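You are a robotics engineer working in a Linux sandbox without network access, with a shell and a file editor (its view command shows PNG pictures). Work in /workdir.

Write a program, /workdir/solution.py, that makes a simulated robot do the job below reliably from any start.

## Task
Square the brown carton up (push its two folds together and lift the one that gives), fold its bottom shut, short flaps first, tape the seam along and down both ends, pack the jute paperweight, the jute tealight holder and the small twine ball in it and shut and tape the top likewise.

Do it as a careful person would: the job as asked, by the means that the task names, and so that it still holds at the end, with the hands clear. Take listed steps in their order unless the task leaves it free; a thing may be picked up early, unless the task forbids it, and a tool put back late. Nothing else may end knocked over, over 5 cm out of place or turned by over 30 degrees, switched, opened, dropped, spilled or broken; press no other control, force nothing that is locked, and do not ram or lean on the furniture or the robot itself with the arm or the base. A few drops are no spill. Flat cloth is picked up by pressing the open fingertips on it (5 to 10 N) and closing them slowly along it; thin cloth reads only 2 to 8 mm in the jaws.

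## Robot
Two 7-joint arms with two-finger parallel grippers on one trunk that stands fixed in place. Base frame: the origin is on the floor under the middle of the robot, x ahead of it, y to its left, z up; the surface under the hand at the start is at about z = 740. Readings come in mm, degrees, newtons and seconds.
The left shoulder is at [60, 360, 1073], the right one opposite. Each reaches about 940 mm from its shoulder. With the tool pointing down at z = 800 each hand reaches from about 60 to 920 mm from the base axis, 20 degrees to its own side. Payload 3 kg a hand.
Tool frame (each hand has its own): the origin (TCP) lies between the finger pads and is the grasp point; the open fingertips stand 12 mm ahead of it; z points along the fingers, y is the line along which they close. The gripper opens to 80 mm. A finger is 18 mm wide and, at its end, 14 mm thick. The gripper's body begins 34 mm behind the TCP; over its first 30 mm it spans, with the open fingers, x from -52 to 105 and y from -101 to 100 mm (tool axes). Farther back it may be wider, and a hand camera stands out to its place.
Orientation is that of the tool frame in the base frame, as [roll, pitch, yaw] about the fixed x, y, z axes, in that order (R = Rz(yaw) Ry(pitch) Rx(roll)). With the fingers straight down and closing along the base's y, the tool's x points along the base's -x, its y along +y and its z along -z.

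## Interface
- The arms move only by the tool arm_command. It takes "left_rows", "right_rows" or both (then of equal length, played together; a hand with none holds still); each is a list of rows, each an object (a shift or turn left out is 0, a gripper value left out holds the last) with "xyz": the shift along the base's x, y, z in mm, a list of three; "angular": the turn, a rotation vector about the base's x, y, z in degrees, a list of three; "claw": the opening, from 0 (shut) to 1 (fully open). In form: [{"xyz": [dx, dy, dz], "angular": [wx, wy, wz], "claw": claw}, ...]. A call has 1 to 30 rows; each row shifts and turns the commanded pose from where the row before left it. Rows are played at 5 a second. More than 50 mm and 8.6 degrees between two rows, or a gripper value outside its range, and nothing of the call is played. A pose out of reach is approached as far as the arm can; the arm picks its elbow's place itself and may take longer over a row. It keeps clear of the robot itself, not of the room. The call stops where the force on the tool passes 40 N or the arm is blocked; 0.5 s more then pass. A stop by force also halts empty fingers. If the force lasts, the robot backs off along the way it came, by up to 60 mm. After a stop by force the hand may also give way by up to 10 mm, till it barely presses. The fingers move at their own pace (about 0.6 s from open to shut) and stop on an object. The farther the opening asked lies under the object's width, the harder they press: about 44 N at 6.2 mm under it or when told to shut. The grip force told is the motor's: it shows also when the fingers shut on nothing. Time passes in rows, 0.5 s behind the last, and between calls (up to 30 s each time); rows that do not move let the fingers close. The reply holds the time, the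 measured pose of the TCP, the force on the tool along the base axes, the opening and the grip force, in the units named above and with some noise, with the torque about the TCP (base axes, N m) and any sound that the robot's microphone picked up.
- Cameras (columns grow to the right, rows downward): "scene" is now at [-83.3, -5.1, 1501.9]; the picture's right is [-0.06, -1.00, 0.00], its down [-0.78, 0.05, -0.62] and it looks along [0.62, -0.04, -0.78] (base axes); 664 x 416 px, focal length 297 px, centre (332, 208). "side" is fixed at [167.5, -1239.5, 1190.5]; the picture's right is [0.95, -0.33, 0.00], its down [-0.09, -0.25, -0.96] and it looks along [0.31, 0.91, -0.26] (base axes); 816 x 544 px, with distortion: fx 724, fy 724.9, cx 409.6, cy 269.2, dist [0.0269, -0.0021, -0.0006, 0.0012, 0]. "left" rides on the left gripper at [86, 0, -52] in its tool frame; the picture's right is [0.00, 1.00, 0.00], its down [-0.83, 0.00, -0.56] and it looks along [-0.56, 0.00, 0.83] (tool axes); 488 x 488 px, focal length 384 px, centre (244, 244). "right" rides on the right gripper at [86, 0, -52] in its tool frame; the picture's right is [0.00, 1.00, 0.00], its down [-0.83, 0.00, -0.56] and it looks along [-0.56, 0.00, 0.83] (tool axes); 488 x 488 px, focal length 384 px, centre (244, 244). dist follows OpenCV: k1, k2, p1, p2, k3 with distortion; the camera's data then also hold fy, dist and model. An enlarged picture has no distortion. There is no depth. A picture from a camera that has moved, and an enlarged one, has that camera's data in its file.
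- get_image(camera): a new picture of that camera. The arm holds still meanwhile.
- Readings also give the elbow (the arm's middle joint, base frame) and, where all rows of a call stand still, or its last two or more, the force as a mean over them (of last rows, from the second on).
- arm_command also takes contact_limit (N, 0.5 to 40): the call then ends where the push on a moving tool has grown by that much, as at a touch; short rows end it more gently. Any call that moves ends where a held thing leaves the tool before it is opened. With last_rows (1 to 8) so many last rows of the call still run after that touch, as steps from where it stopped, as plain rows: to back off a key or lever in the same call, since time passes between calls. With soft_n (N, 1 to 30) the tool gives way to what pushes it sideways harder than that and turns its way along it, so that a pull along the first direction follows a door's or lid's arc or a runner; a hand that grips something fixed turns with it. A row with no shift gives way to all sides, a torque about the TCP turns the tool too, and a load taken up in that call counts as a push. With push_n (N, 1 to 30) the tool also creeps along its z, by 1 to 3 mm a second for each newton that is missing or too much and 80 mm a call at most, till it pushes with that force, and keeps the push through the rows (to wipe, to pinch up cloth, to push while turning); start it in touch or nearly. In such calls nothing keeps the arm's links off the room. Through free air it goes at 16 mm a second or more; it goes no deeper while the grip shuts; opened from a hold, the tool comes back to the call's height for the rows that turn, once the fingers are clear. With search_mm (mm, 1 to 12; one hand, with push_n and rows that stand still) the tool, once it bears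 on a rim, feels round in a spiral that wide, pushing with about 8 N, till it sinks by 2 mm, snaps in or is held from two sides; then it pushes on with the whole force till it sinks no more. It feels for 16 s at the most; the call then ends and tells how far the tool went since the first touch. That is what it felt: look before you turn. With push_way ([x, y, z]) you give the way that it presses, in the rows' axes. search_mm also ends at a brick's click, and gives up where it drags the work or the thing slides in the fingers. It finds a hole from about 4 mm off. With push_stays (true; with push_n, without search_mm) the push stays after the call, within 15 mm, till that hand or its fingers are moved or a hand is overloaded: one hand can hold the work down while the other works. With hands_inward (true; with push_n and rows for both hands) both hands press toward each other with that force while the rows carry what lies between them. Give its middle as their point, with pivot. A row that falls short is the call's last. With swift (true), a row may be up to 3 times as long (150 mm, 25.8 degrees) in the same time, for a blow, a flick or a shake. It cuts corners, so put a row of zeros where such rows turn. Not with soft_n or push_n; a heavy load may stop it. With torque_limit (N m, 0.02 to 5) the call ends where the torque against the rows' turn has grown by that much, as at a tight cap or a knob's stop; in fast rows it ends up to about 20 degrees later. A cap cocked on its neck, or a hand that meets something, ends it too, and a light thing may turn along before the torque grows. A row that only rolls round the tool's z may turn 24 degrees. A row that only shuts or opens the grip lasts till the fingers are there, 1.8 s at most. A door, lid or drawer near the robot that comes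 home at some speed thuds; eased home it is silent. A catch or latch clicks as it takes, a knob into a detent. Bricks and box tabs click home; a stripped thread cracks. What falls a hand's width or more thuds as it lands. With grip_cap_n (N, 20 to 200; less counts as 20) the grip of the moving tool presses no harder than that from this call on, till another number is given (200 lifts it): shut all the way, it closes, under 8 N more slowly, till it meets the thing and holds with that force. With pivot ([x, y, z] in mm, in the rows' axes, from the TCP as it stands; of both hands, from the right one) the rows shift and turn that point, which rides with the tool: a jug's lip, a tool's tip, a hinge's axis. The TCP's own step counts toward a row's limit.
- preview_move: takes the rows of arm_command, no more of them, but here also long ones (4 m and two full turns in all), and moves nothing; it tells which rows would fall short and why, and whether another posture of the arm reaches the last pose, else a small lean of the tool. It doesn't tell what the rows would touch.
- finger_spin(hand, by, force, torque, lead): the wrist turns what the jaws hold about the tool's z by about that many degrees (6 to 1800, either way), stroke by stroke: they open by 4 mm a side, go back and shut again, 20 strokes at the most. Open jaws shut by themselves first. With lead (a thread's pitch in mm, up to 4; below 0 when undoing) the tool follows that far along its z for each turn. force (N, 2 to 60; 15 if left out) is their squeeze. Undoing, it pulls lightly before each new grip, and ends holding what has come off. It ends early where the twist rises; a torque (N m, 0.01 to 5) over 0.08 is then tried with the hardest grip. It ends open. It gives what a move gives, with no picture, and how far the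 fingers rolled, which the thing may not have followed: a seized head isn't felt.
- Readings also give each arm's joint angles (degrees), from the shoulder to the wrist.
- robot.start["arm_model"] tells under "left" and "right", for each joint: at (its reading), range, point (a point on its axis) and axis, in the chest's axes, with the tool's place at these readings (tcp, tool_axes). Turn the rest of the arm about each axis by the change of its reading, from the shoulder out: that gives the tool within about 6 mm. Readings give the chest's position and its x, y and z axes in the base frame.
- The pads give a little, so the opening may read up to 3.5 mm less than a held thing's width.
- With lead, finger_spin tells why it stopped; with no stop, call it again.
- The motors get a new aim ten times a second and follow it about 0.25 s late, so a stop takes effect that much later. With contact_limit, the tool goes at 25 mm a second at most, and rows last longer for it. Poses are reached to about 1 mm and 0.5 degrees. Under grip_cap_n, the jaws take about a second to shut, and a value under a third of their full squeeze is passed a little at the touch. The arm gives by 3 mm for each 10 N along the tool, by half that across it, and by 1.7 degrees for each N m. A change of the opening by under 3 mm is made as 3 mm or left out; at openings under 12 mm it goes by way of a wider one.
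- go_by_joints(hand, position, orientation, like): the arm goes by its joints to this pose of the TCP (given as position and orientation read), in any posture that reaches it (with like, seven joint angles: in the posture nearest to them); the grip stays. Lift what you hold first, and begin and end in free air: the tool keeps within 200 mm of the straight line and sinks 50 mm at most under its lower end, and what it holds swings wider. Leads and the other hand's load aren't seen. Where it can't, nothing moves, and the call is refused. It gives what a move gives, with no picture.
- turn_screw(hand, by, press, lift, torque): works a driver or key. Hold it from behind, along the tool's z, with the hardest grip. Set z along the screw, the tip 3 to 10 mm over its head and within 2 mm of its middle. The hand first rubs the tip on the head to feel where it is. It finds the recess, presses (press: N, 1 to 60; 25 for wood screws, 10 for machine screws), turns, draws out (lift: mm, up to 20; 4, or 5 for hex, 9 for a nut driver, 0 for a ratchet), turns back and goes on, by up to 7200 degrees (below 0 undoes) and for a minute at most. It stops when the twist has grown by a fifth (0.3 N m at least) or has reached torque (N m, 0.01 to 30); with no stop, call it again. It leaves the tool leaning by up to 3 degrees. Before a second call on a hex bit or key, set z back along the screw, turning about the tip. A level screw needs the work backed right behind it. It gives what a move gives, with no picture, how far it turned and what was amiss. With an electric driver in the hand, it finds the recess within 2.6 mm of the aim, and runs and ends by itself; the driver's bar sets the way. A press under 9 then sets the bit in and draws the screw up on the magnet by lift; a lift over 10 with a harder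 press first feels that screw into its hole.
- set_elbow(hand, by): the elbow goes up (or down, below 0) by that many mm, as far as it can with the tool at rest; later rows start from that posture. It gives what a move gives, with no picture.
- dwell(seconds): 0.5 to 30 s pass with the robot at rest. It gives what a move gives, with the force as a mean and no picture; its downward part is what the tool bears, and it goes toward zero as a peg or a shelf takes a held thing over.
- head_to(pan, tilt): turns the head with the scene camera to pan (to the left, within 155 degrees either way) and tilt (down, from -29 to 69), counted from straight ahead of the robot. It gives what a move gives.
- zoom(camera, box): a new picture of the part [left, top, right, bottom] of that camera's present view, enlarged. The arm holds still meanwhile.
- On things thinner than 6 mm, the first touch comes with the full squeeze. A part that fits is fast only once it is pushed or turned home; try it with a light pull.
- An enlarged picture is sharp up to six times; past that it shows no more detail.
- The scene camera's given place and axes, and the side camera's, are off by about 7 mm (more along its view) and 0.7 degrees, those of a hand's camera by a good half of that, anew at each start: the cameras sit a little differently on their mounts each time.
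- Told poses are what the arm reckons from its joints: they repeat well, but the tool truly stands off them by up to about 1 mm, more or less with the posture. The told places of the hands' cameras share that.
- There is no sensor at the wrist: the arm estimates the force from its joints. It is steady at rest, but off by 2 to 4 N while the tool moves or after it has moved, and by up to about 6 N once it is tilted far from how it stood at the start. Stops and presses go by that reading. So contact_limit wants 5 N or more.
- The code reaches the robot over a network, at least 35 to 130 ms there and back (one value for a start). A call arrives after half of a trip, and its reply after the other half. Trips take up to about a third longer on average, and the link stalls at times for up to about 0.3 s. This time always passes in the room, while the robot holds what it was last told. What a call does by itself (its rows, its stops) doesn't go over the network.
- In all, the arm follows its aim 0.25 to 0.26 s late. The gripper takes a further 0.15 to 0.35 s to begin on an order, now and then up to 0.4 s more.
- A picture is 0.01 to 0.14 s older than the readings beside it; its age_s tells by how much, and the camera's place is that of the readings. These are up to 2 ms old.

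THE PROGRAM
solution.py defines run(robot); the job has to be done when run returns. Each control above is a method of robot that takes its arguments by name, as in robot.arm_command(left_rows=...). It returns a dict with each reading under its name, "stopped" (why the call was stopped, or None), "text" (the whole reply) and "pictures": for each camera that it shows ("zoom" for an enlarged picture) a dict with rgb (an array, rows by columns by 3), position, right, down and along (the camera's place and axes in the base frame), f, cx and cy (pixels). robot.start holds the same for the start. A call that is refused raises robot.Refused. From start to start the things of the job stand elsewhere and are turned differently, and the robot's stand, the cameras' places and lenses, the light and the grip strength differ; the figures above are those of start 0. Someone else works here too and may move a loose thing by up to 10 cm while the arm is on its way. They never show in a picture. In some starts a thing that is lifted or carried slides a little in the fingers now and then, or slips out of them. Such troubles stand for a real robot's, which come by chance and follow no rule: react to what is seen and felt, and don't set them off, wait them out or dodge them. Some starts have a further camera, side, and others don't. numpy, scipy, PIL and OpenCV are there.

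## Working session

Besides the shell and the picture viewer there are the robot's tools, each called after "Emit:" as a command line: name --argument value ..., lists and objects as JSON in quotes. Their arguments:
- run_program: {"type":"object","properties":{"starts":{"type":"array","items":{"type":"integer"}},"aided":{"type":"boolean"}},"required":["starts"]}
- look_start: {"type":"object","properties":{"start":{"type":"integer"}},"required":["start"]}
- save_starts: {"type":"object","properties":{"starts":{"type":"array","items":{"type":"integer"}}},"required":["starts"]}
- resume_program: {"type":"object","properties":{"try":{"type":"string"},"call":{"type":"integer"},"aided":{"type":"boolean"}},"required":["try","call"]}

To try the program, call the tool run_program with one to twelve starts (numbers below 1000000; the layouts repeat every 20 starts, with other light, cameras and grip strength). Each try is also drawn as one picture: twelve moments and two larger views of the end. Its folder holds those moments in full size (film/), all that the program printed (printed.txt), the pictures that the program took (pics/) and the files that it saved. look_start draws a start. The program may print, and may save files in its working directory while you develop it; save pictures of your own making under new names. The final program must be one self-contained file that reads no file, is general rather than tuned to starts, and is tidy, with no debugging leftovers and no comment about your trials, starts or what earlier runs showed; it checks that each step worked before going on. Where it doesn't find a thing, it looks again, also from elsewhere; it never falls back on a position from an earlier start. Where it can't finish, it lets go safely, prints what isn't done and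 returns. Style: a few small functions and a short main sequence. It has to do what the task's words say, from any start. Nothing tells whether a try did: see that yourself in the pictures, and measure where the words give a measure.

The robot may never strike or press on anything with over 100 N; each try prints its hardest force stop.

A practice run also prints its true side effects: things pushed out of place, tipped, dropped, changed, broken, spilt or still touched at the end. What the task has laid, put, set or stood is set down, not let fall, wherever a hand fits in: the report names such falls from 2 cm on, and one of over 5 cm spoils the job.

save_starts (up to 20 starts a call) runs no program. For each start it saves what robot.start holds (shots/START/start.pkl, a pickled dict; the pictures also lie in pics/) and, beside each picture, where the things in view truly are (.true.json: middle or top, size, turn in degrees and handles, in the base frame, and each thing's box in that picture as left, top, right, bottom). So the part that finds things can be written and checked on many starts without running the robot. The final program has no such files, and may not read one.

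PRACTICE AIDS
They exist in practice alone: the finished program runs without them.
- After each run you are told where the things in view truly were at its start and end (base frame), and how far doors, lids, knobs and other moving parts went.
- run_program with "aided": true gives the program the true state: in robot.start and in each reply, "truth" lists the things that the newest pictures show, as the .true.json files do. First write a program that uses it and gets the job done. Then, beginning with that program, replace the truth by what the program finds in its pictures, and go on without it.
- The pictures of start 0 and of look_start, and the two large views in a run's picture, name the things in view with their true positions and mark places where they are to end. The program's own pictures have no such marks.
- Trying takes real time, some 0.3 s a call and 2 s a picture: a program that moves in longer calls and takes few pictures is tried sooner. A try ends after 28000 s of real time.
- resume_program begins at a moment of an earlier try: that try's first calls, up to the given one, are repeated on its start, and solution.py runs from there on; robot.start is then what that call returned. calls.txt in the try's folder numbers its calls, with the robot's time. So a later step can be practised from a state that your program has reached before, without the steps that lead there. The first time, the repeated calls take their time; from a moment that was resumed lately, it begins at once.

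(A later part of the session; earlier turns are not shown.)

```bash
cd /workdir; mkdir -p tools view; cat > tools/sheet.py <<'E'
import sys, cv2, numpy as np
def sheet(paths, out, cols=2, scale=1.0, labels=None):
    ims=[]
    for i,p in enumerate(paths):
        im=cv2.imread(p) if isinstance(p,str) else p.copy()
        im=cv2.resize(im,None,fx=scale,fy=scale,interpolation=cv2.INTER_AREA if scale<1 else cv2.INTER_CUBIC)
        lab = labels[i] if labels else (p[-32:] if isinstance(p,str) else str(i))
        cv2.putText(im,lab,(4,14),0,0.45,(0,0,0),3); cv2.putText(im,lab,(4,14),0,0.45,(0,255,255),1)
        ims.append(im)
    h=max(i.shape[0] for i in ims); w=max(i.shape[1] for i in ims)
    rows=(len(ims)+cols-1)//cols
    S=np.zeros((rows*h,cols*w,3),np.uint8)
    for k,im in enumerate(ims):
        r,c=divmod(k,cols); S[r*h:r*h+im.shape[0],c*w:c*w+im.shape[1]]=im
    cv2.imwrite(out,S)
if __name__=='__main__':
    sheet(sys.argv[4:],sys.argv[1],int(sys.argv[2]),float(sys.argv[3]))
E
python3 - <<'E'
import pickle,json,sys,cv2
sys.path.insert(0,'tools')
from sheet import sheet
ims=[]
for s in range(20):
    d=pickle.load(open(f'shots/{s}/start.pkl','rb'))
    ims.append(d['pictures']['scene']['rgb'][40:330,60:620,::-1])
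    T={}
    for c in d['pictures']:
        for t in json.load(open(f'shots/{s}/pics/000_{c}.true.json'))['things']: T[t['name']]=t
    print(s, list(d['pictures']), d['left_position'], d['right_position'], d['head pan, tilt'], d['pictures']['scene']['position'], d['pictures']['scene']['f'],d['pictures']['left']['f'])
    for n,t in T.items():
        if 'moves' not in t: print('    ',n,t.get('centre',t.get('top')),t['size'],t['yaw'],t.get('foot_top_z'))
sheet(ims[:12],'view/a.png',3,1.0)
sheet(ims[12:],'view/b.png',3,1.0,[str(i) for i in range(12,20)])
E
```

```text
0 ['scene', 'right', 'left', 'side'] [497.0, 212.7, 1064.4] [509.2, -275.1, 1047.4] [-3.6, 51.4] [ -83.3   -5.1 1501.9] 296.8 383.8
     brown carton [547.0, -151.0, 742.0] [240.0, 101.0, 4.0] -83.0 [740.0, 743.0]
     jute paperweight [496.0, 182.0, 765.0] [100.0, 54.0, 32.0] 20.0 [749.0, 781.0]
     brown carton inside [503.0, -156.0, 828.0] [228.0, 158.0] -83.0 None
     jute tealight holder [530.0, 88.0, 769.0] [55.0, 55.0, 40.0] 20.0 [749.0, 789.0]
     small twine ball [462.0, 276.0, 770.0] [54.0, 54.0, 42.0] 20.0 [749.0, 791.0]
     project board [496.0, 182.0, 744.0] [150.0, 300.0, 9.0] 20.0 [740.0, 749.0]
1 ['scene', 'right', 'left', 'side'] [568.2, 351.0, 1080.1] [617.8, -218.7, 1020.6] [1.1, 56.0] [-8.8400e+01  1.4000e+00  1.4956e+03] 259.0 383.8
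     jute paperweight [431.0, 269.0, 765.0] [100.0, 54.0, 32.0] -32.0 [749.0, 781.0]
     brown carton inside [375.0, -90.0, 828.0] [228.0, 158.0] -90.0 None
     jute tealight holder [378.0, 184.0, 769.0] [55.0, 55.0, 40.0] -32.0 [749.0, 789.0]
     small twine ball [483.0, 354.0, 770.0] [54.0, 54.0, 42.0] -32.0 [749.0, 791.0]
     carton leaflet [715.0, -145.0, 873.0] [420.0, 193.0, 265.0] -90.0 [740.0, 1005.0]
     project board [431.0, 269.0, 744.0] [150.0, 300.0, 9.0] -32.0 [740.0, 749.0]
     red tape gun [450.0, -479.0, 769.0] [307.0, 125.0, 58.0] 0.0 [740.0, 798.0]
2 ['scene', 'right', 'left', 'side'] [469.8, 379.0, 1014.5] [480.6, -64.6, 1046.1] [2.7, 55.8] [ -88.2    3.6 1495.9] 310.3 383.8
     jute paperweight [471.0, 290.0, 765.0] [100.0, 54.0, 32.0] -45.0 [749.0, 781.0]
     brown carton inside [366.0, -34.0, 828.0] [228.0, 158.0] -104.0 None
     jute tealight holder [401.0, 219.0, 769.0] [55.0, 55.0, 40.0] -45.0 [749.0, 789.0]
     small twine ball [542.0, 361.0, 770.0] [54.0, 54.0, 42.0] -45.0 [749.0, 791.0]
     project board [471.0, 290.0, 744.0] [150.0, 300.0, 9.0] -45.0 [740.0, 749.0]
     carton leaflet [683.0, -95.0, 873.0] [420.0, 193.0, 265.0] -89.0 [740.0, 1005.0]
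3 ['scene', 'right', 'left', 'side'] [406.3, 62.7, 1062.1] [427.5, -371.1, 1052.8] [-9.9, 52.4] [ -85.5  -13.8 1500.5] 326.1 383.8
     brown carton [470.0, -240.0, 742.0] [240.0, 101.0, 4.0] -90.0 [740.0, 743.0]
     jute paperweight [505.0, 95.0, 765.0] [100.0, 54.0, 32.0] -153.0 [749.0, 781.0]
     brown carton inside [425.0, -240.0, 828.0] [228.0, 158.0] -90.0 None
     jute tealight holder [459.0, 184.0, 769.0] [55.0, 55.0, 40.0] -153.0 [749.0, 789.0]
     small twine ball [551.0, 6.0, 770.0] [54.0, 54.0, 42.0] -153.0 [749.0, 791.0]
     project board [505.0, 95.0, 744.0] [150.0, 300.0, 9.0] -153.0 [740.0, 749.0]
4 ['scene', 'right', 'left', 'side'] [597.4, 195.9, 989.5] [520.2, -292.3, 994.9] [-4.7, 46.0] [ -78.1   -7.1 1509.8] 309.2 383.8
     brown carton [570.0, -190.0, 742.0] [240.0, 101.0, 4.0] -90.0 [740.0, 743.0]
     jute paperweight [720.0, 152.0, 765.0] [100.0, 54.0, 32.0] 34.0 [749.0, 781.0]
     brown carton inside [525.0, -190.0, 828.0] [228.0, 158.0] -90.0 None
     jute tealight holder [776.0, 69.0, 769.0] [55.0, 55.0, 40.0] 34.0 [749.0, 789.0]
     small twine ball [664.0, 235.0, 770.0] [54.0, 54.0, 42.0] 34.0 [749.0, 791.0]
     project board [720.0, 152.0, 744.0] [150.0, 300.0, 9.0] 34.0 [740.0, 749.0]
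     red tape gun [600.0, -579.0, 769.0] [307.0, 125.0, 58.0] 0.0 [740.0, 798.0]
     carton leaflet [865.0, -245.0, 873.0] [420.0, 193.0, 265.0] -90.0 [740.0, 1005.0]
5 ['scene', 'right', 'left', 'side'] [648.8, 120.2, 1010.9] [580.0, -299.0, 1039.8] [-7.1, 45.6] [ -78.1  -10.7 1510.5] 266.9 383.8
     brown carton [637.0, -209.0, 742.0] [240.0, 101.0, 4.0] -89.0 [740.0, 743.0]
     jute paperweight [703.0, 113.0, 765.0] [100.0, 54.0, 32.0] -158.0 [749.0, 781.0]
     brown carton inside [592.0, -210.0, 828.0] [228.0, 158.0] -89.0 None
     jute tealight holder [666.0, 206.0, 769.0] [55.0, 55.0, 40.0] -158.0 [749.0, 789.0]
     small twine ball [741.0, 21.0, 770.0] [54.0, 54.0, 42.0] -158.0 [749.0, 791.0]
     project board [703.0, 113.0, 744.0] [150.0, 300.0, 9.0] -158.0 [740.0, 749.0]
6 ['scene', 'right', 'left', 'side'] [530.4, 92.8, 1001.3] [476.3, -273.8, 1033.3] [-3.5, 56.1] [ -88.6   -4.7 1495.5] 254.4 383.8
     jute paperweight [419.0, 121.0, 765.0] [100.0, 54.0, 32.0] -8.0 [749.0, 781.0]
     brown carton inside [364.0, -214.0, 828.0] [228.0, 158.0] -67.0 None
     jute tealight holder [405.0, 22.0, 769.0] [55.0, 55.0, 40.0] -8.0 [749.0, 789.0]
     small twine ball [433.0, 220.0, 770.0] [54.0, 54.0, 42.0] -8.0 [749.0, 791.0]
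     project board [419.0, 121.0, 744.0] [150.0, 300.0, 9.0] -8.0 [740.0, 749.0]
7 ['scene', 'right', 'left', 'side'] [622.0, 261.5, 1025.2] [492.1, -192.3, 999.5] [1.7, 50.3] [ -82.1    2.4 1503.5] 270.1 383.8
     brown carton [470.0, -140.0, 742.0] [240.0, 101.0, 4.0] -90.0 [740.0, 743.0]
     jute paperweight [566.0, 148.0, 765.0] [100.0, 54.0, 32.0] 98.0 [749.0, 781.0]
     brown carton inside [425.0, -140.0, 828.0] [228.0, 158.0] -90.0 None
     jute tealight holder [665.0, 162.0, 769.0] [55.0, 55.0, 40.0] 98.0 [749.0, 789.0]
     small twine ball [467.0, 134.0, 770.0] [54.0, 54.0, 42.0] 98.0 [749.0, 791.0]
     project board [566.0, 148.0, 744.0] [150.0, 300.0, 9.0] 98.0 [740.0, 749.0]
     carton leaflet [765.0, -195.0, 873.0] [420.0, 193.0, 265.0] -90.0 [740.0, 1005.0]
     red tape gun [500.0, -530.0, 769.0] [307.0, 125.0, 58.0] 0.0 [740.0, 798.0]
8 ['scene', 'right', 'left', 'side'] [550.1, 121.5, 1060.5] [510.9, -272.9, 1043.1] [-5.4, 44.1] [ -76.    -8.5 1512.1] 251.1 383.8
     brown carton [660.0, -217.0, 742.0] [240.0, 101.0, 4.0] -61.0 [740.0, 743.0]
     jute paperweight [751.0, 112.0, 765.0] [100.0, 54.0, 32.0] 35.0 [749.0, 781.0]
     brown carton inside [621.0, -238.0, 828.0] [228.0, 158.0] -61.0 None
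     jute tealight holder [809.0, 31.0, 769.0] [55.0, 55.0, 40.0] 35.0 [749.0, 789.0]
     small twine ball [693.0, 194.0, 770.0] [54.0, 54.0, 42.0] 35.0 [749.0, 791.0]
     project board [751.0, 112.0, 744.0] [150.0, 300.0, 9.0] 35.0 [740.0, 749.0]
9 ['scene', 'right', 'left', 'side'] [615.0, 268.6, 1071.2] [466.2, -239.7, 1071.5] [-2.6, 46.8] [ -78.7   -3.8 1508.6] 292.2 383.8
     brown carton [547.0, -174.0, 742.0] [240.0, 101.0, 4.0] -72.0 [740.0, 743.0]
     jute paperweight [628.0, 199.0, 765.0] [100.0, 54.0, 32.0] -84.0 [749.0, 781.0]
     brown carton inside [504.0, -188.0, 828.0] [228.0, 158.0] -72.0 None
     jute tealight holder [528.0, 188.0, 769.0] [55.0, 55.0, 40.0] -84.0 [749.0, 789.0]
     small twine ball [727.0, 209.0, 770.0] [54.0, 54.0, 42.0] -84.0 [749.0, 791.0]
     project board [628.0, 199.0, 744.0] [150.0, 300.0, 9.0] -84.0 [740.0, 749.0]
10 ['scene', 'right', 'left', 'side'] [579.3, 127.1, 1077.1] [548.0, -384.5, 1050.2] [-2.5, 44.1] [ -76.2   -3.9 1512.6] 344.7 383.8
     brown carton [678.0, -224.0, 742.0] [240.0, 101.0, 4.0] -71.0 [740.0, 743.0]
     jute paperweight [644.0, 161.0, 765.0] [100.0, 54.0, 32.0] -171.0 [749.0, 781.0]
     brown carton inside [636.0, -238.0, 828.0] [228.0, 158.0] -71.0 None
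     jute tealight holder [628.0, 260.0, 769.0] [55.0, 55.0, 40.0] -171.0 [749.0, 789.0]
     small twine ball [660.0, 63.0, 770.0] [54.0, 54.0, 42.0] -171.0 [749.0, 791.0]
     project board [644.0, 161.0, 744.0] [150.0, 300.0, 9.0] -171.0 [740.0, 749.0]
     red tape gun [702.0, -570.0, 769.0] [307.0, 125.0, 58.0] -10.0 [740.0, 798.0]
11 ['scene', 'right', 'left', 'side'] [497.4, 222.1, 984.2] [503.3, -226.1, 1036.6] [6.9, 53.3] [ -85.9    9.5 1499.2] 273.9 383.8
     brown carton [467.0, -126.0, 742.0] [240.0, 101.0, 4.0] -107.0 [740.0, 743.0]
     jute paperweight [470.0, 232.0, 765.0] [100.0, 54.0, 32.0] -141.0 [749.0, 781.0]
     brown carton inside [424.0, -113.0, 828.0] [228.0, 158.0] -107.0 None
     jute tealight holder [408.0, 310.0, 769.0] [55.0, 55.0, 40.0] -141.0 [749.0, 789.0]
     small twine ball [533.0, 154.0, 770.0] [54.0, 54.0, 42.0] -141.0 [749.0, 791.0]
     project board [470.0, 232.0, 744.0] [150.0, 300.0, 9.0] -141.0 [740.0, 749.0]
     carton leaflet [787.0, -114.0, 873.0] [420.0, 193.0, 265.0] -100.0 [740.0, 1005.0]
12 ['scene', 'right', 'left', 'side'] [602.7, 240.1, 1047.8] [475.3, -244.2, 1083.0] [-2.5, 50.7] [ -82.5   -3.7 1502.9] 315.1 383.8
     jute paperweight [551.0, 145.0, 765.0] [100.0, 54.0, 32.0] -92.0 [749.0, 781.0]
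     brown carton inside [375.0, -140.0, 828.0] [228.0, 158.0] -90.0 None
     jute tealight holder [451.0, 148.0, 769.0] [55.0, 55.0, 40.0] -92.0 [749.0, 789.0]
     small twine ball [651.0, 142.0, 770.0] [54.0, 54.0, 42.0] -92.0 [749.0, 791.0]
     project board [551.0, 145.0, 744.0] [150.0, 300.0, 9.0] -92.0 [740.0, 749.0]
     carton leaflet [715.0, -195.0, 873.0] [420.0, 193.0, 265.0] -90.0 [740.0, 1005.0]
13 ['scene', 'right', 'left', 'side'] [549.0, 192.0, 1080.8] [506.3, -271.0, 1087.5] [-3.1, 47.5] [ -79.4   -4.7 1507.5] 290.4 383.8
     jute paperweight [645.0, 162.0, 765.0] [100.0, 54.0, 32.0] 138.0 [749.0, 781.0]
     brown carton inside [478.0, -185.0, 828.0] [228.0, 158.0] -85.0 None
     jute tealight holder [712.0, 236.0, 769.0] [55.0, 55.0, 40.0] 138.0 [749.0, 789.0]
     small twine ball [577.0, 87.0, 770.0] [54.0, 54.0, 42.0] 138.0 [749.0, 791.0]
     project board [645.0, 162.0, 744.0] [150.0, 300.0, 9.0] 138.0 [740.0, 749.0]
14 ['scene', 'right', 'left', 'side'] [599.3, 345.5, 1066.1] [562.6, -159.3, 1021.9] [6.2, 48.8] [ -80.9    9.  1505.6] 341.4 383.8
     brown carton [520.0, -90.0, 742.0] [240.0, 101.0, 4.0] -90.0 [740.0, 743.0]
     jute paperweight [578.0, 245.0, 765.0] [100.0, 54.0, 32.0] 76.0 [749.0, 781.0]
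     brown carton inside [475.0, -90.0, 828.0] [228.0, 158.0] -90.0 None
     jute tealight holder [675.0, 220.0, 769.0] [55.0, 55.0, 40.0] 76.0 [749.0, 789.0]
     small twine ball [481.0, 270.0, 770.0] [54.0, 54.0, 42.0] 76.0 [749.0, 791.0]
     carton leaflet [815.0, -145.0, 873.0] [420.0, 193.0, 265.0] -90.0 [740.0, 1005.0]
     project board [578.0, 245.0, 744.0] [150.0, 300.0, 9.0] 76.0 [740.0, 749.0]
     red tape gun [550.0, -479.0, 769.0] [307.0, 125.0, 58.0] 0.0 [740.0, 798.0]
15 ['scene', 'right', 'left', 'side'] [595.4, 251.2, 1078.9] [597.2, -339.6, 1064.9] [-10.8, 55.8] [ -89.5  -14.2 1495.9] 249.5 383.8
     jute paperweight [489.0, 153.0, 765.0] [100.0, 54.0, 32.0] 97.0 [749.0, 781.0]
     brown carton inside [375.0, -140.0, 828.0] [228.0, 158.0] -90.0 None
     jute tealight holder [588.0, 166.0, 769.0] [55.0, 55.0, 40.0] 97.0 [749.0, 789.0]
     small twine ball [390.0, 141.0, 770.0] [54.0, 54.0, 42.0] 97.0 [749.0, 791.0]
     carton leaflet [715.0, -195.0, 873.0] [420.0, 193.0, 265.0] -90.0 [740.0, 1005.0]
     project board [489.0, 153.0, 744.0] [150.0, 300.0, 9.0] 97.0 [740.0, 749.0]
     red tape gun [450.0, -529.0, 769.0] [307.0, 125.0, 58.0] 0.0 [740.0, 798.0]
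16 ['scene', 'right', 'left', 'side'] [633.3, 262.5, 1064.2] [483.1, -198.9, 1072.3] [-8.2, 53.5] [ -86.4  -11.2 1498.9] 265.5 383.8
     jute paperweight [619.0, 150.0, 765.0] [100.0, 54.0, 32.0] 123.0 [749.0, 781.0]
     brown carton inside [364.0, -162.0, 828.0] [228.0, 158.0] -78.0 None
     jute tealight holder [703.0, 204.0, 769.0] [55.0, 55.0, 40.0] 123.0 [749.0, 789.0]
     small twine ball [535.0, 96.0, 770.0] [54.0, 54.0, 42.0] 123.0 [749.0, 791.0]
     project board [619.0, 150.0, 744.0] [150.0, 300.0, 9.0] 123.0 [740.0, 749.0]
17 ['scene', 'right', 'left', 'side'] [556.0, 103.8, 1053.4] [490.4, -346.9, 1080.2] [-10.3, 50.2] [ -83.2  -14.7 1503.6] 315.5 383.8
     brown carton [484.0, -201.0, 742.0] [240.0, 101.0, 4.0] -85.0 [740.0, 743.0]
     jute paperweight [631.0, 126.0, 765.0] [100.0, 54.0, 32.0] -72.0 [749.0, 781.0]
     brown carton inside [439.0, -205.0, 828.0] [228.0, 158.0] -85.0 None
     jute tealight holder [536.0, 95.0, 769.0] [55.0, 55.0, 40.0] -72.0 [749.0, 789.0]
     small twine ball [726.0, 157.0, 770.0] [54.0, 54.0, 42.0] -72.0 [749.0, 791.0]
     project board [631.0, 126.0, 744.0] [150.0, 300.0, 9.0] -72.0 [740.0, 749.0]
18 ['scene', 'right', 'left', 'side'] [602.4, 163.5, 1037.3] [460.3, -286.8, 1070.6] [-3.4, 51.3] [ -83.3   -4.9 1501.9] 276.4 383.8
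     brown carton [503.0, -152.0, 742.0] [240.0, 101.0, 4.0] -88.0 [740.0, 743.0]
     jute paperweight [526.0, 142.0, 765.0] [100.0, 54.0, 32.0] 110.0 [749.0, 781.0]
     brown carton inside [459.0, -153.0, 828.0] [228.0, 158.0] -88.0 None
     jute tealight holder [620.0, 176.0, 769.0] [55.0, 55.0, 40.0] 110.0 [749.0, 789.0]
     small twine ball [432.0, 107.0, 770.0] [54.0, 54.0, 42.0] 110.0 [749.0, 791.0]
     project board [526.0, 142.0, 744.0] [150.0, 300.0, 9.0] 110.0 [740.0, 749.0]
19 ['scene', 'right', 'left', 'side'] [558.8, 297.8, 1057.9] [576.9, -153.5, 1050.3] [1.6, 45.8] [ -77.6    2.4 1510.1] 341.8 383.8
     brown carton [561.0, -79.0, 742.0] [240.0, 101.0, 4.0] -95.0 [740.0, 743.0]
     jute paperweight [667.0, 205.0, 765.0] [100.0, 54.0, 32.0] 102.0 [749.0, 781.0]
     brown carton inside [517.0, -75.0, 828.0] [228.0, 158.0] -95.0 None
     jute tealight holder [765.0, 226.0, 769.0] [55.0, 55.0, 40.0] 102.0 [749.0, 789.0]
     small twine ball [569.0, 185.0, 770.0] [54.0, 54.0, 42.0] 102.0 [749.0, 791.0]
     carton leaflet [822.0, -151.0, 873.0] [420.0, 193.0, 265.0] -101.0 [740.0, 1005.0]
     project board [667.0, 205.0, 744.0] [150.0, 300.0, 9.0] 102.0 [740.0, 749.0]
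```

View /workdir/view/a.png

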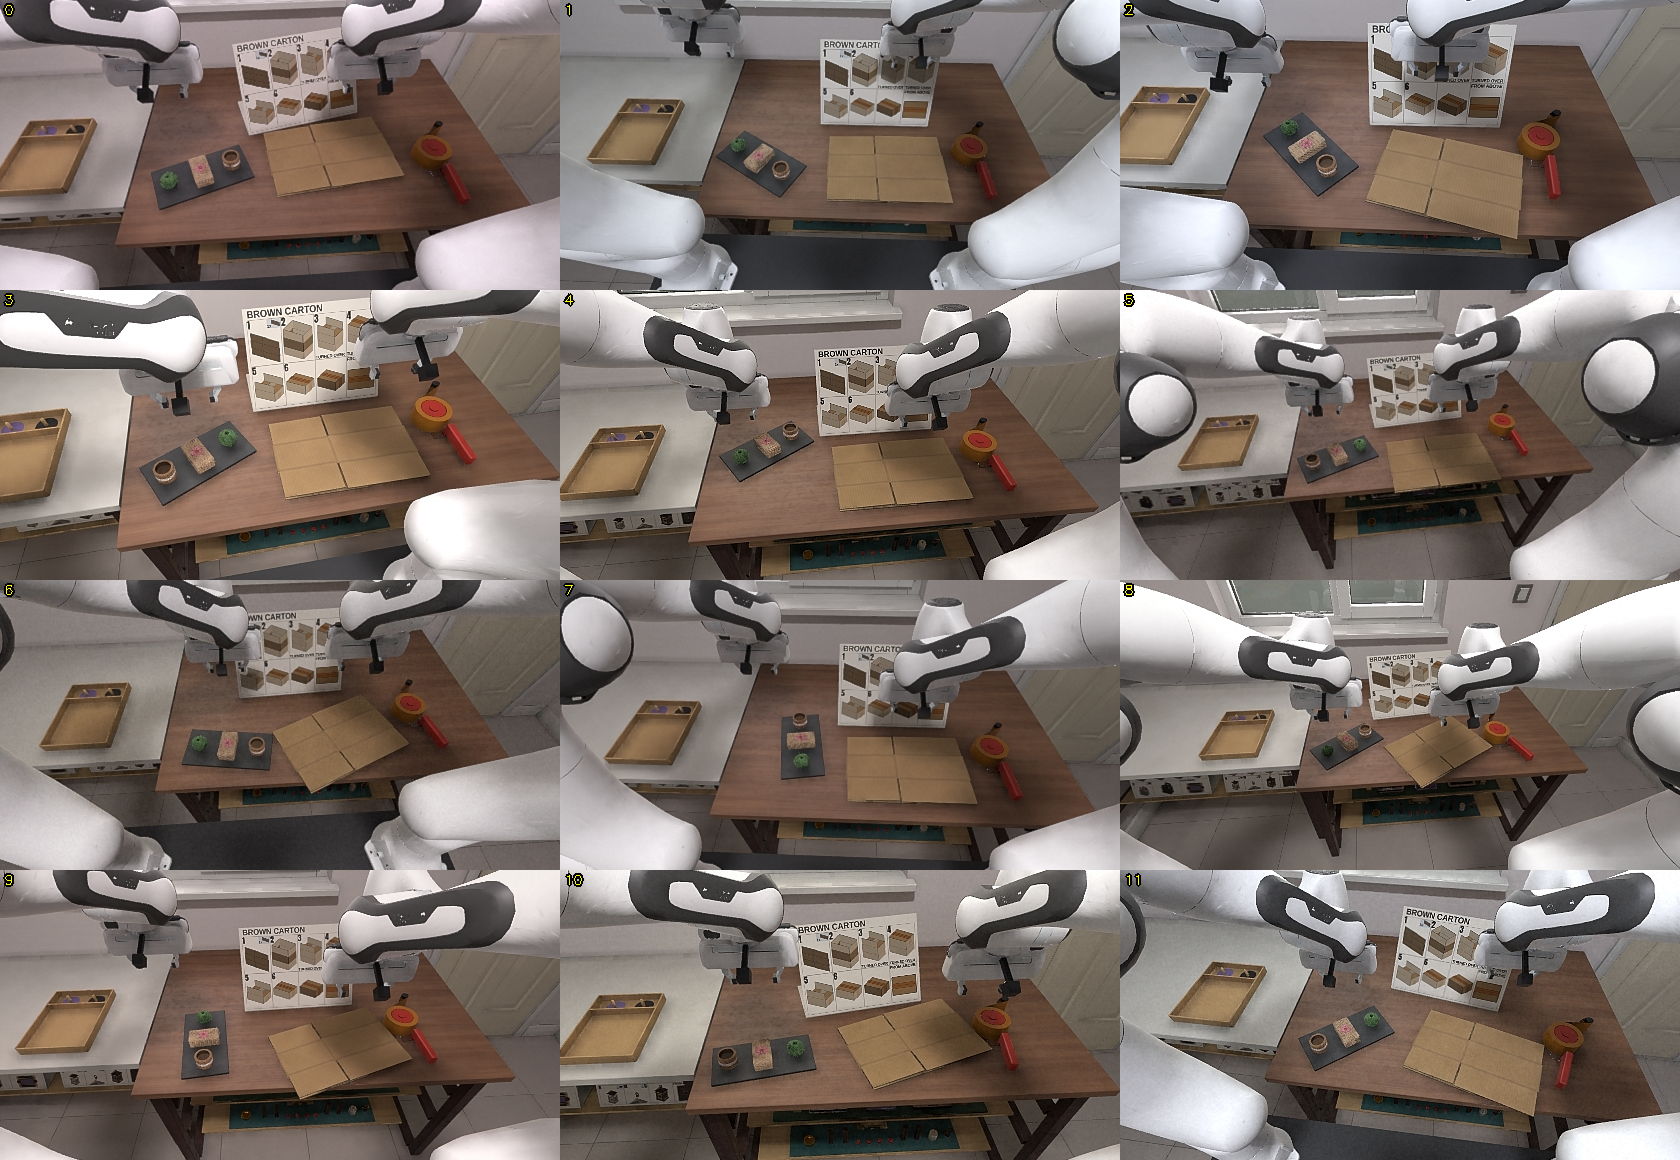

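View /workdir/view/b.png

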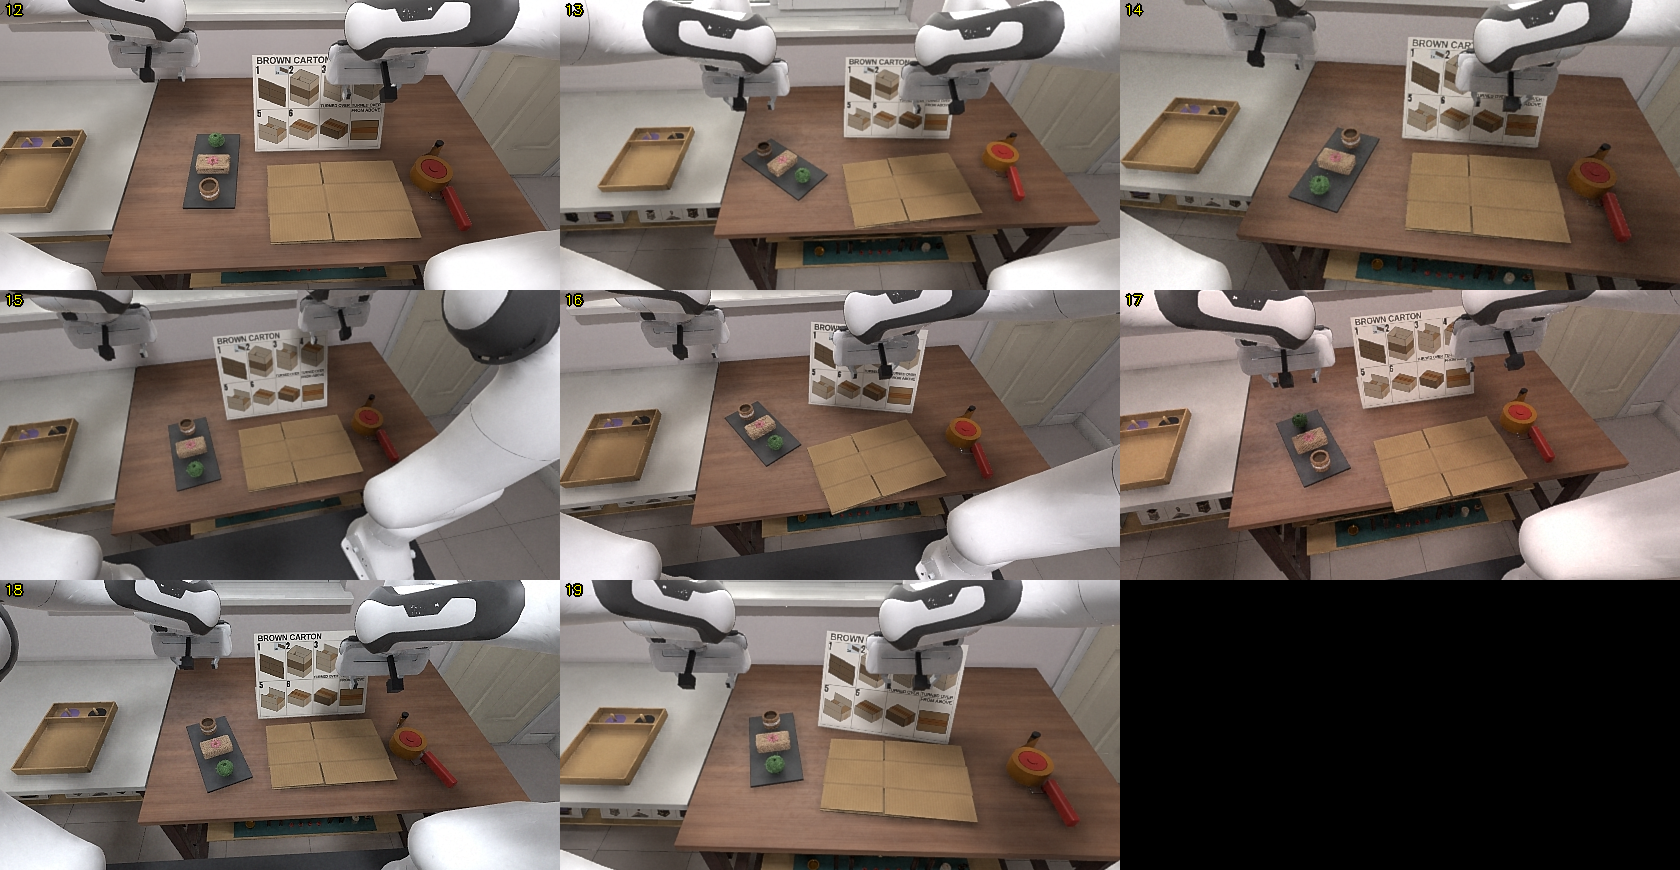

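```bash
cd /workdir; cat > solution.py <<'E'
import numpy as np, json
from scipy.spatial.transform import Rotation as Rot
def run(robot):
    print(robot.start.keys())
    print(robot.start.get('truth'))
    r=robot.arm_command(left_rows=[{"xyz":[0,30,10]}]*6,right_rows=[{"xyz":[0,-40,10]}]*6)
    print(r['text']); print(r.keys()); print(r['pictures'].keys())
    r=robot.zoom(camera='scene',box=[280,60,420,180]); print(r['text'])
    r=robot.zoom(camera='side',box=[420,165,690,390])
    r=robot.zoom(camera='side',box=[340,390,640,530])
    r=robot.zoom(camera='scene',box=[450,150,550,250])
    r=robot.get_image(camera='right')
    r=robot.get_image(camera='scene')
    r=robot.arm_command(right_rows=[{"xyz":[10,0,-20]}]*6)
    r=robot.get_image(camera='right')
    print(r.get('truth'))
    print([m for m in dir(robot) if not m.startswith('_')])
E
```

```text
(no output)
```

Emit:
run_program --starts '[0]' --aided true

```text
start 0: the program ran to its end; ended at 4 s after 9 calls; force stops 0; side effects: none; picture: runs/002_start0/film.png
truly, at the start (base frame, mm): brown carton middle [547.0, -151.0, 742.0], turned -83.0 degrees; jute paperweight middle [496.0, 182.0, 765.0], turned 20.0 degrees; brown carton inside top [503.0, -156.0, 828.0], turned -83.0 degrees; jute tealight holder middle [530.0, 88.0, 769.0], turned 20.0 degrees; small twine ball middle [462.0, 276.0, 770.0], turned 20.0 degrees; brown carton back bottom flap middle [474.0, -330.0, 752.0], turned to 0.0 degrees (shut 90.0, open 0.0); brown carton back wall middle [568.0, -319.0, 752.0], turned to 178.0 degrees (shut 90.0, open 0.0); brown carton right bottom flap middle [482.0, -365.0, 745.0], turned to -0.0 degrees (shut 90.0, open 0.0); brown carton right wall middle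 [572.0, -354.0, 745.0], turned to 2.0 degrees (shut 90.0, open 0.0); project board middle [496.0, 182.0, 744.0], turned 20.0 degrees; brown carton front bottom flap middle [454.0, -162.0, 742.0], turned to 0.0 degrees (shut 90.0, open 0.0); brown carton back top flap middle [661.0, -308.0, 752.0], turned to 0.0 degrees (shut 90.0, open 0.0); brown carton left bottom flap middle [454.0, -126.0, 749.0], turned to 0.0 degrees (shut 90.0, open 0.0); brown carton left wall middle [543.0, -116.0, 749.0], turned to 2.0 degrees (shut 90.0, open 0.0); brown carton right top flap middle [661.0, -343.0, 745.0], turned to -0.0 degrees (shut 90.0, open 0.0); brown carton front top flap middle [640.0, -139.0, 742.0], turned to 0.0 degrees (shut 90.0, open 0.0)
truly, at the end (base frame, mm): brown carton middle [547.0, -151.0, 742.0], turned -83.0 degrees; jute paperweight middle [496.0, 182.0, 765.0], turned 20.0 degrees; brown carton inside top [503.0, -156.0, 828.0], turned -83.0 degrees; jute tealight holder middle [530.0, 88.0, 769.0], turned 20.0 degrees; small twine ball middle [462.0, 276.0, 770.0], turned 20.0 degrees; red tape gun middle [483.0, -567.0, 769.0], turned 0.0 degrees; brown carton right wall middle [572.0, -354.0, 745.0], turned to 2.0 degrees (shut 90.0, open 0.0); brown carton right bottom flap middle [482.0, -365.0, 745.0], turned to -0.0 degrees (shut 90.0, open 0.0); brown carton back wall middle [568.0, -319.0, 752.0], turned to 178.0 degrees (shut 90.0, open 0.0); brown carton right top flap middle [661.0, -343.0, 745.0], turned to -0.0 degrees (shut 90.0, open 0.0); brown carton back bottom flap middle [474.0, -330.0, 752.0], turned to 0.0 degrees (shut 90.0, open 0.0); brown carton back top flap middle [661.0, -308.0, 752.0], turned to 0.0 degrees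 (shut 90.0, open 0.0); project board middle [496.0, 182.0, 744.0], turned 20.0 degrees; brown carton front bottom flap middle [454.0, -162.0, 742.0], turned to 0.0 degrees (shut 90.0, open 0.0)
truly, parts that move: brown carton back bottom flap turns from 90 (shut) to 0 (open) degrees: 0 at the start, 0 to 0 on the way, 0 at the end; brown carton back wall turns from 90 (shut) to 0 (open) degrees: 178 at the start, 178 to 178 on the way, 178 at the end; brown carton right bottom flap turns from 90 (shut) to 0 (open) degrees: -0 at the start, -0 to -0 on the way, -0 at the end; brown carton right wall turns from 90 (shut) to 0 (open) degrees: 2 at the start, 2 to 2 on the way, 2 at the end; brown carton front bottom flap turns from 90 (shut) to 0 (open) degrees: 0 at the start, 0 to 0 on the way, 0 at the end; brown carton back top flap turns from 90 (shut) to 0 (open) degrees: 0 at the start, 0 to 0 on the way, 0 at the end; brown carton left bottom flap turns from 90 (shut) to 0 (open) degrees: 0 at the start, 0 to 0 on the way, 0 at the end; brown carton left wall turns from 90 (shut) to 0 (open) degrees: 2 at the start, 2 to 2 on the way, 2 at the end
: [240.0, 101.0, 4.0], 'yaw': -83.0, 'tilt': 0, 'foot_top_z': [740.0, 743.0]}, {'name': 'jute paperweight', 'centre': [496.0, 182.0, 765.0], 'size': [100.0, 54.0, 32.0], 'yaw': 20.0, 'tilt': 0, 'foot_top_z': [749.0, 781.0]}, {'name': 'brown carton inside', 'top': [503.0, -156.0, 828.0], 'size': [228.0, 158.0], 'yaw': -83.0}, {'name': 'jute tealight holder', 'centre': [530.0, 88.0, 769.0], 'size': [55.0, 55.0, 40.0], 'yaw': 20.0, 'tilt': 0, 'foot_top_z': [749.0, 789.0]}, {'name': 'small twine ball', 'centre': [462.0, 276.0, 770.0], 'size': [54.0, 54.0, 42.0], 'yaw': 20.0, 'tilt': 0, 'foot_top_z': [749.0, 791.0]}, {'name':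 'red tape gun', 'centre': [483.0, -567.0, 769.0], 'size': [307.0, 125.0, 58.0], 'yaw': 0.0, 'tilt': 0, 'foot_top_z': [740.0, 798.0], 'handles': [[390.0, -584.0, 769.0]]}, {'name': 'brown carton right wall', 'centre': [572.0, -354.0, 745.0], 'moves': 'turns', 'axis': [-0.99, -0.12, 0.0], 'pivot': [562.0, -270.0, 743.0], 'now': 2.0, 'shut_open': [90.0, 0.0]}, {'name': 'brown carton right bottom flap', 'centre': [482.0, -365.0, 745.0], 'handles': [[445.0, -342.0, 744.0]], 'moves': 'turns', 'axis': [-0.12, 0.99, -0.03], 'pivot': [525.0, -360.0, 745.0], 'now': -0.0, 'shut_open': [90.0, 0.0]}, {'name': 'brown carton back wall', 'centre': [568.0, -319.0, 752.0], 'moves': 'turns', 'axis': [-0.99, -0.12, 0.0], 'pivot': [582.0, -438.0, 750.0], 'now': 178.0, 'shut_open': [90.0, 0.0]}, {'name': 'brown carton right top flap', 'centre': [661.0, -343.0, 745.0], 'handles': [[696.0, -339.0, 745.0]], 'moves': 'turns', 'axis': [0.12, -0.99, 0.03], 'pivot': [618.0, -348.0, 745.0], 'now': -0.0, 'shut_open': [90.0, 0.0]}, {'name': 'brown carton back bottom flap', 'centre': [474.0, -330.0, 752.0], 'handles': [[445.0, -373.0, 752.0]], 'moves': 'turns', 'axis': [0.12, -0.99, 0.0], 'pivot': [517.0, -325.0, 752.0], 'now': 0.0, 'shut_open': [90.0, 0.0]}, {'name': 'brown carton back top flap', 'centre': [661.0, -308.0, 752.0], 'handles': [[695.0, -304.0, 752.0]], 'moves': 'turns', 'axis': [-0.12, 0.99, 0.0], 'pivot': [618.0, -313.0, 752.0], 'now': 0.0, 'shut_open': [90.0, 0.0]}, {'name': 'project board', 'centre': [496.0, 182.0, 744.0], 'size': [150.0, 300.0, 9.0], 'yaw': 20.0, 'tilt': 0, 'foot_top_z': [740.0, 749.0]}, {'name': 'brown carton front bottom flap', 'centre': [454.0, -162.0, 742.0], 'handles': [[415.0, -127.0, 742.0]], 'moves': 'turns', 'axis': [-0.12, 0.99, 0.0], 'pivot': [497.0, -157.0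, 742.0], 'now': 0.0, 'shut_open': [90.0, 0.0]}]
['Refused', 'start']
```

```bash
cd /workdir; ls -R runs/002_start0; cat runs/002_start0/calls.txt; cut -c1-900 runs/002_start0/printed.txt | head -60
```

```text
runs/002_start0:
calls.txt
film
film.png
pics
printed.txt
solution.py

runs/002_start0/film:
00_0s.png
01_0s.png
02_0s.png
03_2s.png
04_2s.png
05_2s.png
06_2s.png
07_2s.png
08_2s.png
09_4s.png
10_4s.png
11_4s.png

runs/002_start0/pics:
000_left.json
000_left.png
000_right.json
000_right.png
000_scene.json
000_scene.png
000_side.json
000_side.png
002_zoom.json
002_zoom.png
003_zoom.json
003_zoom.png
004_zoom.json
004_zoom.png
005_zoom.json
005_zoom.png
006_right.json
006_right.png
007_scene.json
007_scene.png
009_right.json
009_right.png
1 1.9 s arm_command
2 2.0 s zoom
3 2.1 s zoom
4 2.2 s zoom
5 2.3 s zoom
6 2.3 s get_image
7 2.4 s get_image
8 4.2 s arm_command
9 4.2 s get_image
dict_keys(['stopped', 'text', 't', 'left_position', 'left_orientation', 'left_force', 'left_wrist_torque', 'left_gripper_width', 'left_gripper_force', 'left_joint angles', 'left_elbow', 'right_position', 'right_orientation', 'right_force', 'right_wrist_torque', 'right_gripper_width', 'right_gripper_force', 'right_joint angles', 'right_elbow', 'chest position', 'chest axes', 'head pan, tilt', 'truth', 'pictures', 'arm_model'])
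[{'name': 'brown carton', 'centre': [547.0, -151.0, 742.0], 'size': [240.0, 101.0, 4.0], 'yaw': -83.0, 'tilt': 0, 'foot_top_z': [740.0, 743.0]}, {'name': 'jute paperweight', 'centre': [496.0, 182.0, 765.0], 'size': [100.0, 54.0, 32.0], 'yaw': 20.0, 'tilt': 0, 'foot_top_z': [749.0, 781.0]}, {'name': 'brown carton inside', 'top': [503.0, -156.0, 828.0], 'size': [228.0, 158.0], 'yaw': -83.0}, {'name': 'jute tealight holder', 'centre': [530.0, 88.0, 769.0], 'size': [55.0, 55.0, 40.0], 'yaw': 20.0, 'tilt': 0, 'foot_top_z': [749.0, 789.0]}, {'name': 'small twine ball', 'centre': [462.0, 276.0, 770.0], 'size': [54.0, 54.0, 42.0], 'yaw': 20.0, 'tilt': 0, 'foot_top_z': [749.0, 791.0]}, {'name': 'brown carton back bottom flap', 'centre': [474.0, -330.0, 752.0], 'handles': [[445.0, -373.0, 752.0]], 'moves': 'turns', 'axis': [0.12, -0.99, 0.0], 'pivot': [517.0, -325.0, 752.0], 'now': 0.0, 'shut_open
t: 1.9
left_position: [497.3, 392.8, 1124.2]
left_orientation: [-179.9, 0.0, -179.9]
left_force: [0.8, -0.1, -1.4]
left_wrist_torque: [0.03, -0.01, 0.1]
left_gripper_width: 80.0
left_gripper_force: 0.0
left_joint angles: [1.6, -21.2, -5.3, 132.9, -2.0, 68.2, -2.5]
left_elbow: [23.0, 369.2, 1396.9]
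right_position: [509.1, -515.7, 1107.4]
right_orientation: [179.9, -0.1, -179.9]
right_force: [0.8, 1.0, 0.4]
right_wrist_torque: [-0.09, 0.27, -0.22]
right_gripper_width: 80.0
right_gripper_force: 0.0
right_joint angles: [-5.4, -14.3, -12.8, 128.5, -3.4, 65.5, -16.5]
right_elbow: [57.9, -378.1, 1399.0]
left joints allow a turn about the tool's z of: [250.0, -130.0]
right joints allow a turn about the tool's z of: [140.0, -200.0]
chest position: [0.0, -0.2, 1073.0]
chest axes: [[1.0, 0.0, 0.0], [0.0, 1.0, 0.0], [0.0, 0.0, 1.0]]
head pan, tilt: [-3.6, 51.4]
dict_keys(['stopped', 'text', 't', 'left_position', 'left_orientation', 'left_force', 'left_wrist_torque', 'left_gripper_width', 'left_gripper_force', 'left_joint angles', 'left_elbow', 'right_position', 'right_orientation', 'right_force', 'right_wrist_torque', 'right_gripper_width', 'right_gripper_force', 'right_joint angles', 'right_elbow', "left joints allow a turn about the tool's z of", "right joints allow a turn about the tool's z of", 'chest position', 'chest axes', 'head pan, tilt', 'truth', 'pictures'])
dict_keys([])
3.47 times; it has an f, cx and cy of its own
[{'name': 'brown carton', 'centre': [547.0, -151.0, 742.0], 'size': [240.0, 101.0, 4.0], 'yaw': -83.0, 'tilt': 0, 'foot_top_z': [740.0, 743.0]}, {'name': 'jute paperweight', 'centre': [496.0, 182.0, 765.0], 'size': [100.0, 54.0, 32.0], 'yaw': 20.0, 'tilt': 0, 'foot_top_z': [749.0, 781.0]}, {'name': 'brown carton inside', 'top': [503.0, -156.0, 828.0], 'size': [228.0, 158.0], 'yaw': -83.0}, {'name': 'jute tealight holder', 'centre': [530.0, 88.0, 769.0], 'size': [55.0, 55.0, 40.0], 'yaw': 20.0, 'tilt': 0, 'foot_top_z': [749.0, 789.0]}, {'name': 'small twine ball', 'centre': [462.0, 276.0, 770.0], 'size': [54.0, 54.0, 42.0], 'yaw': 20.0, 'tilt': 0, 'foot_top_z':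 [749.0, 791.0]}, {'name': 'red tape gun', 'centre': [483.0, -567.0, 769.0], 'size': [307.0, 125.0, 58.0], 'yaw': 0.0, 'tilt': 0, 'foot_top_z': [740.0, 798.0], 'handles': [[390.0, -584.0, 769.0]]}, {'name': 'brown carton right wall'
['Refused', 'start']
```

View /workdir/runs/002_start0/pics/002_zoom.png

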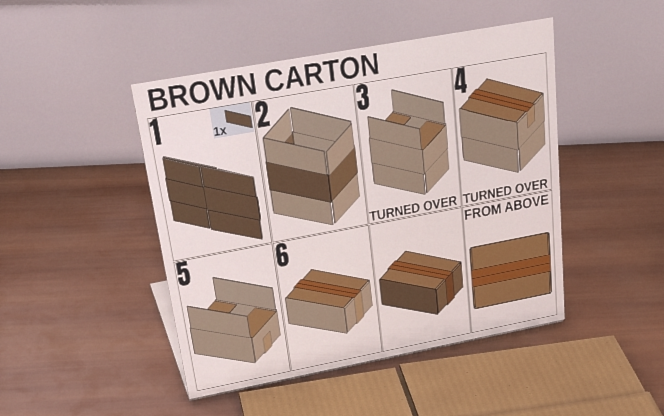

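View /workdir/runs/002_start0/pics/003_zoom.png

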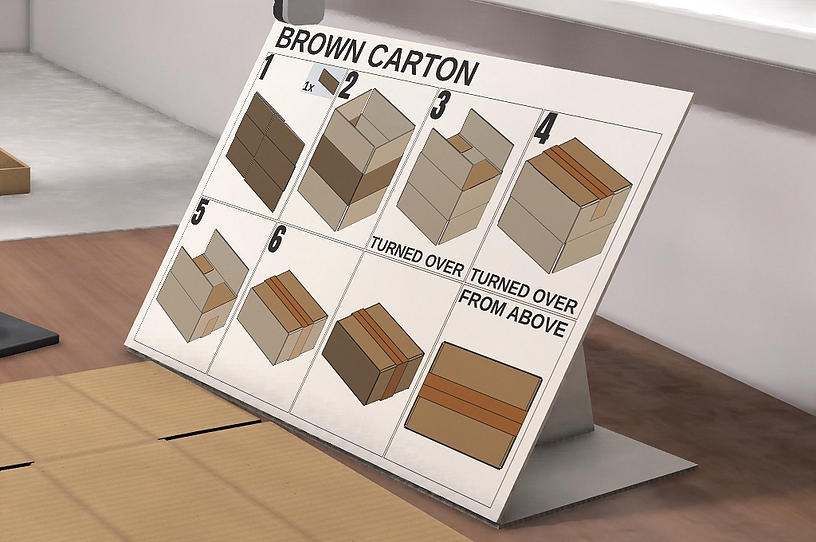

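View /workdir/runs/002_start0/pics/004_zoom.png

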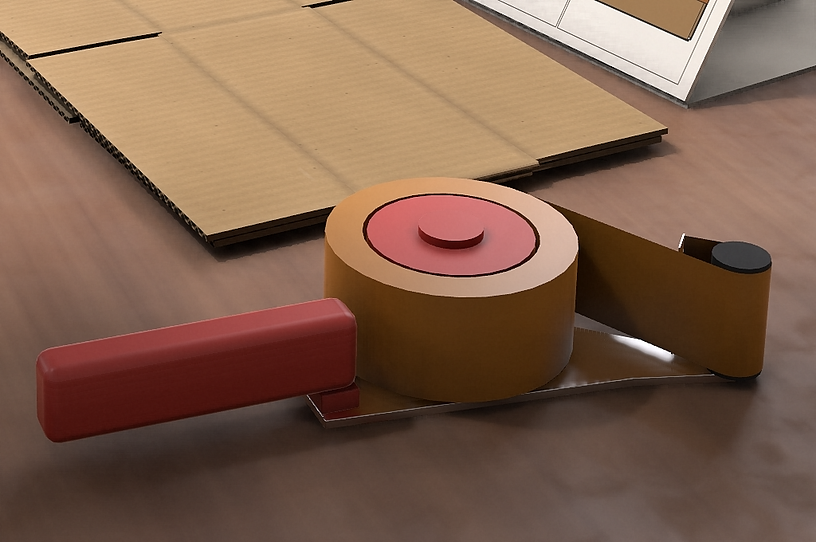

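View /workdir/runs/002_start0/pics/006_right.png

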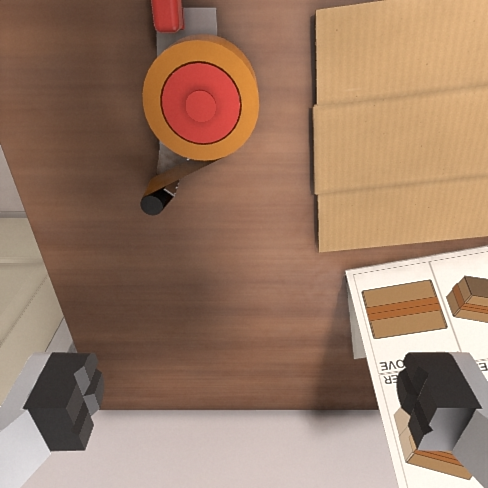

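View /workdir/runs/002_start0/film.png

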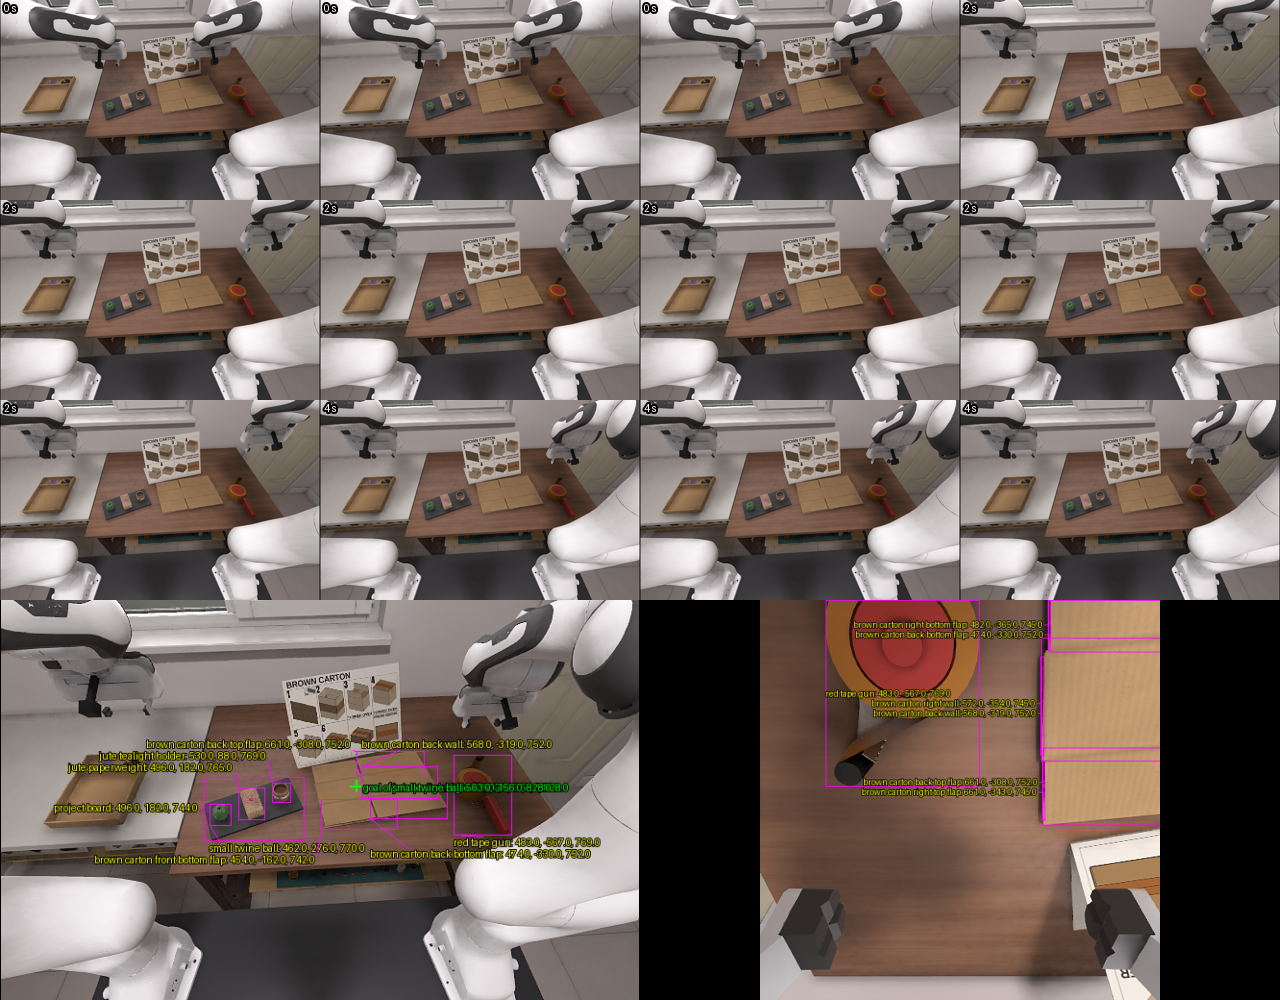

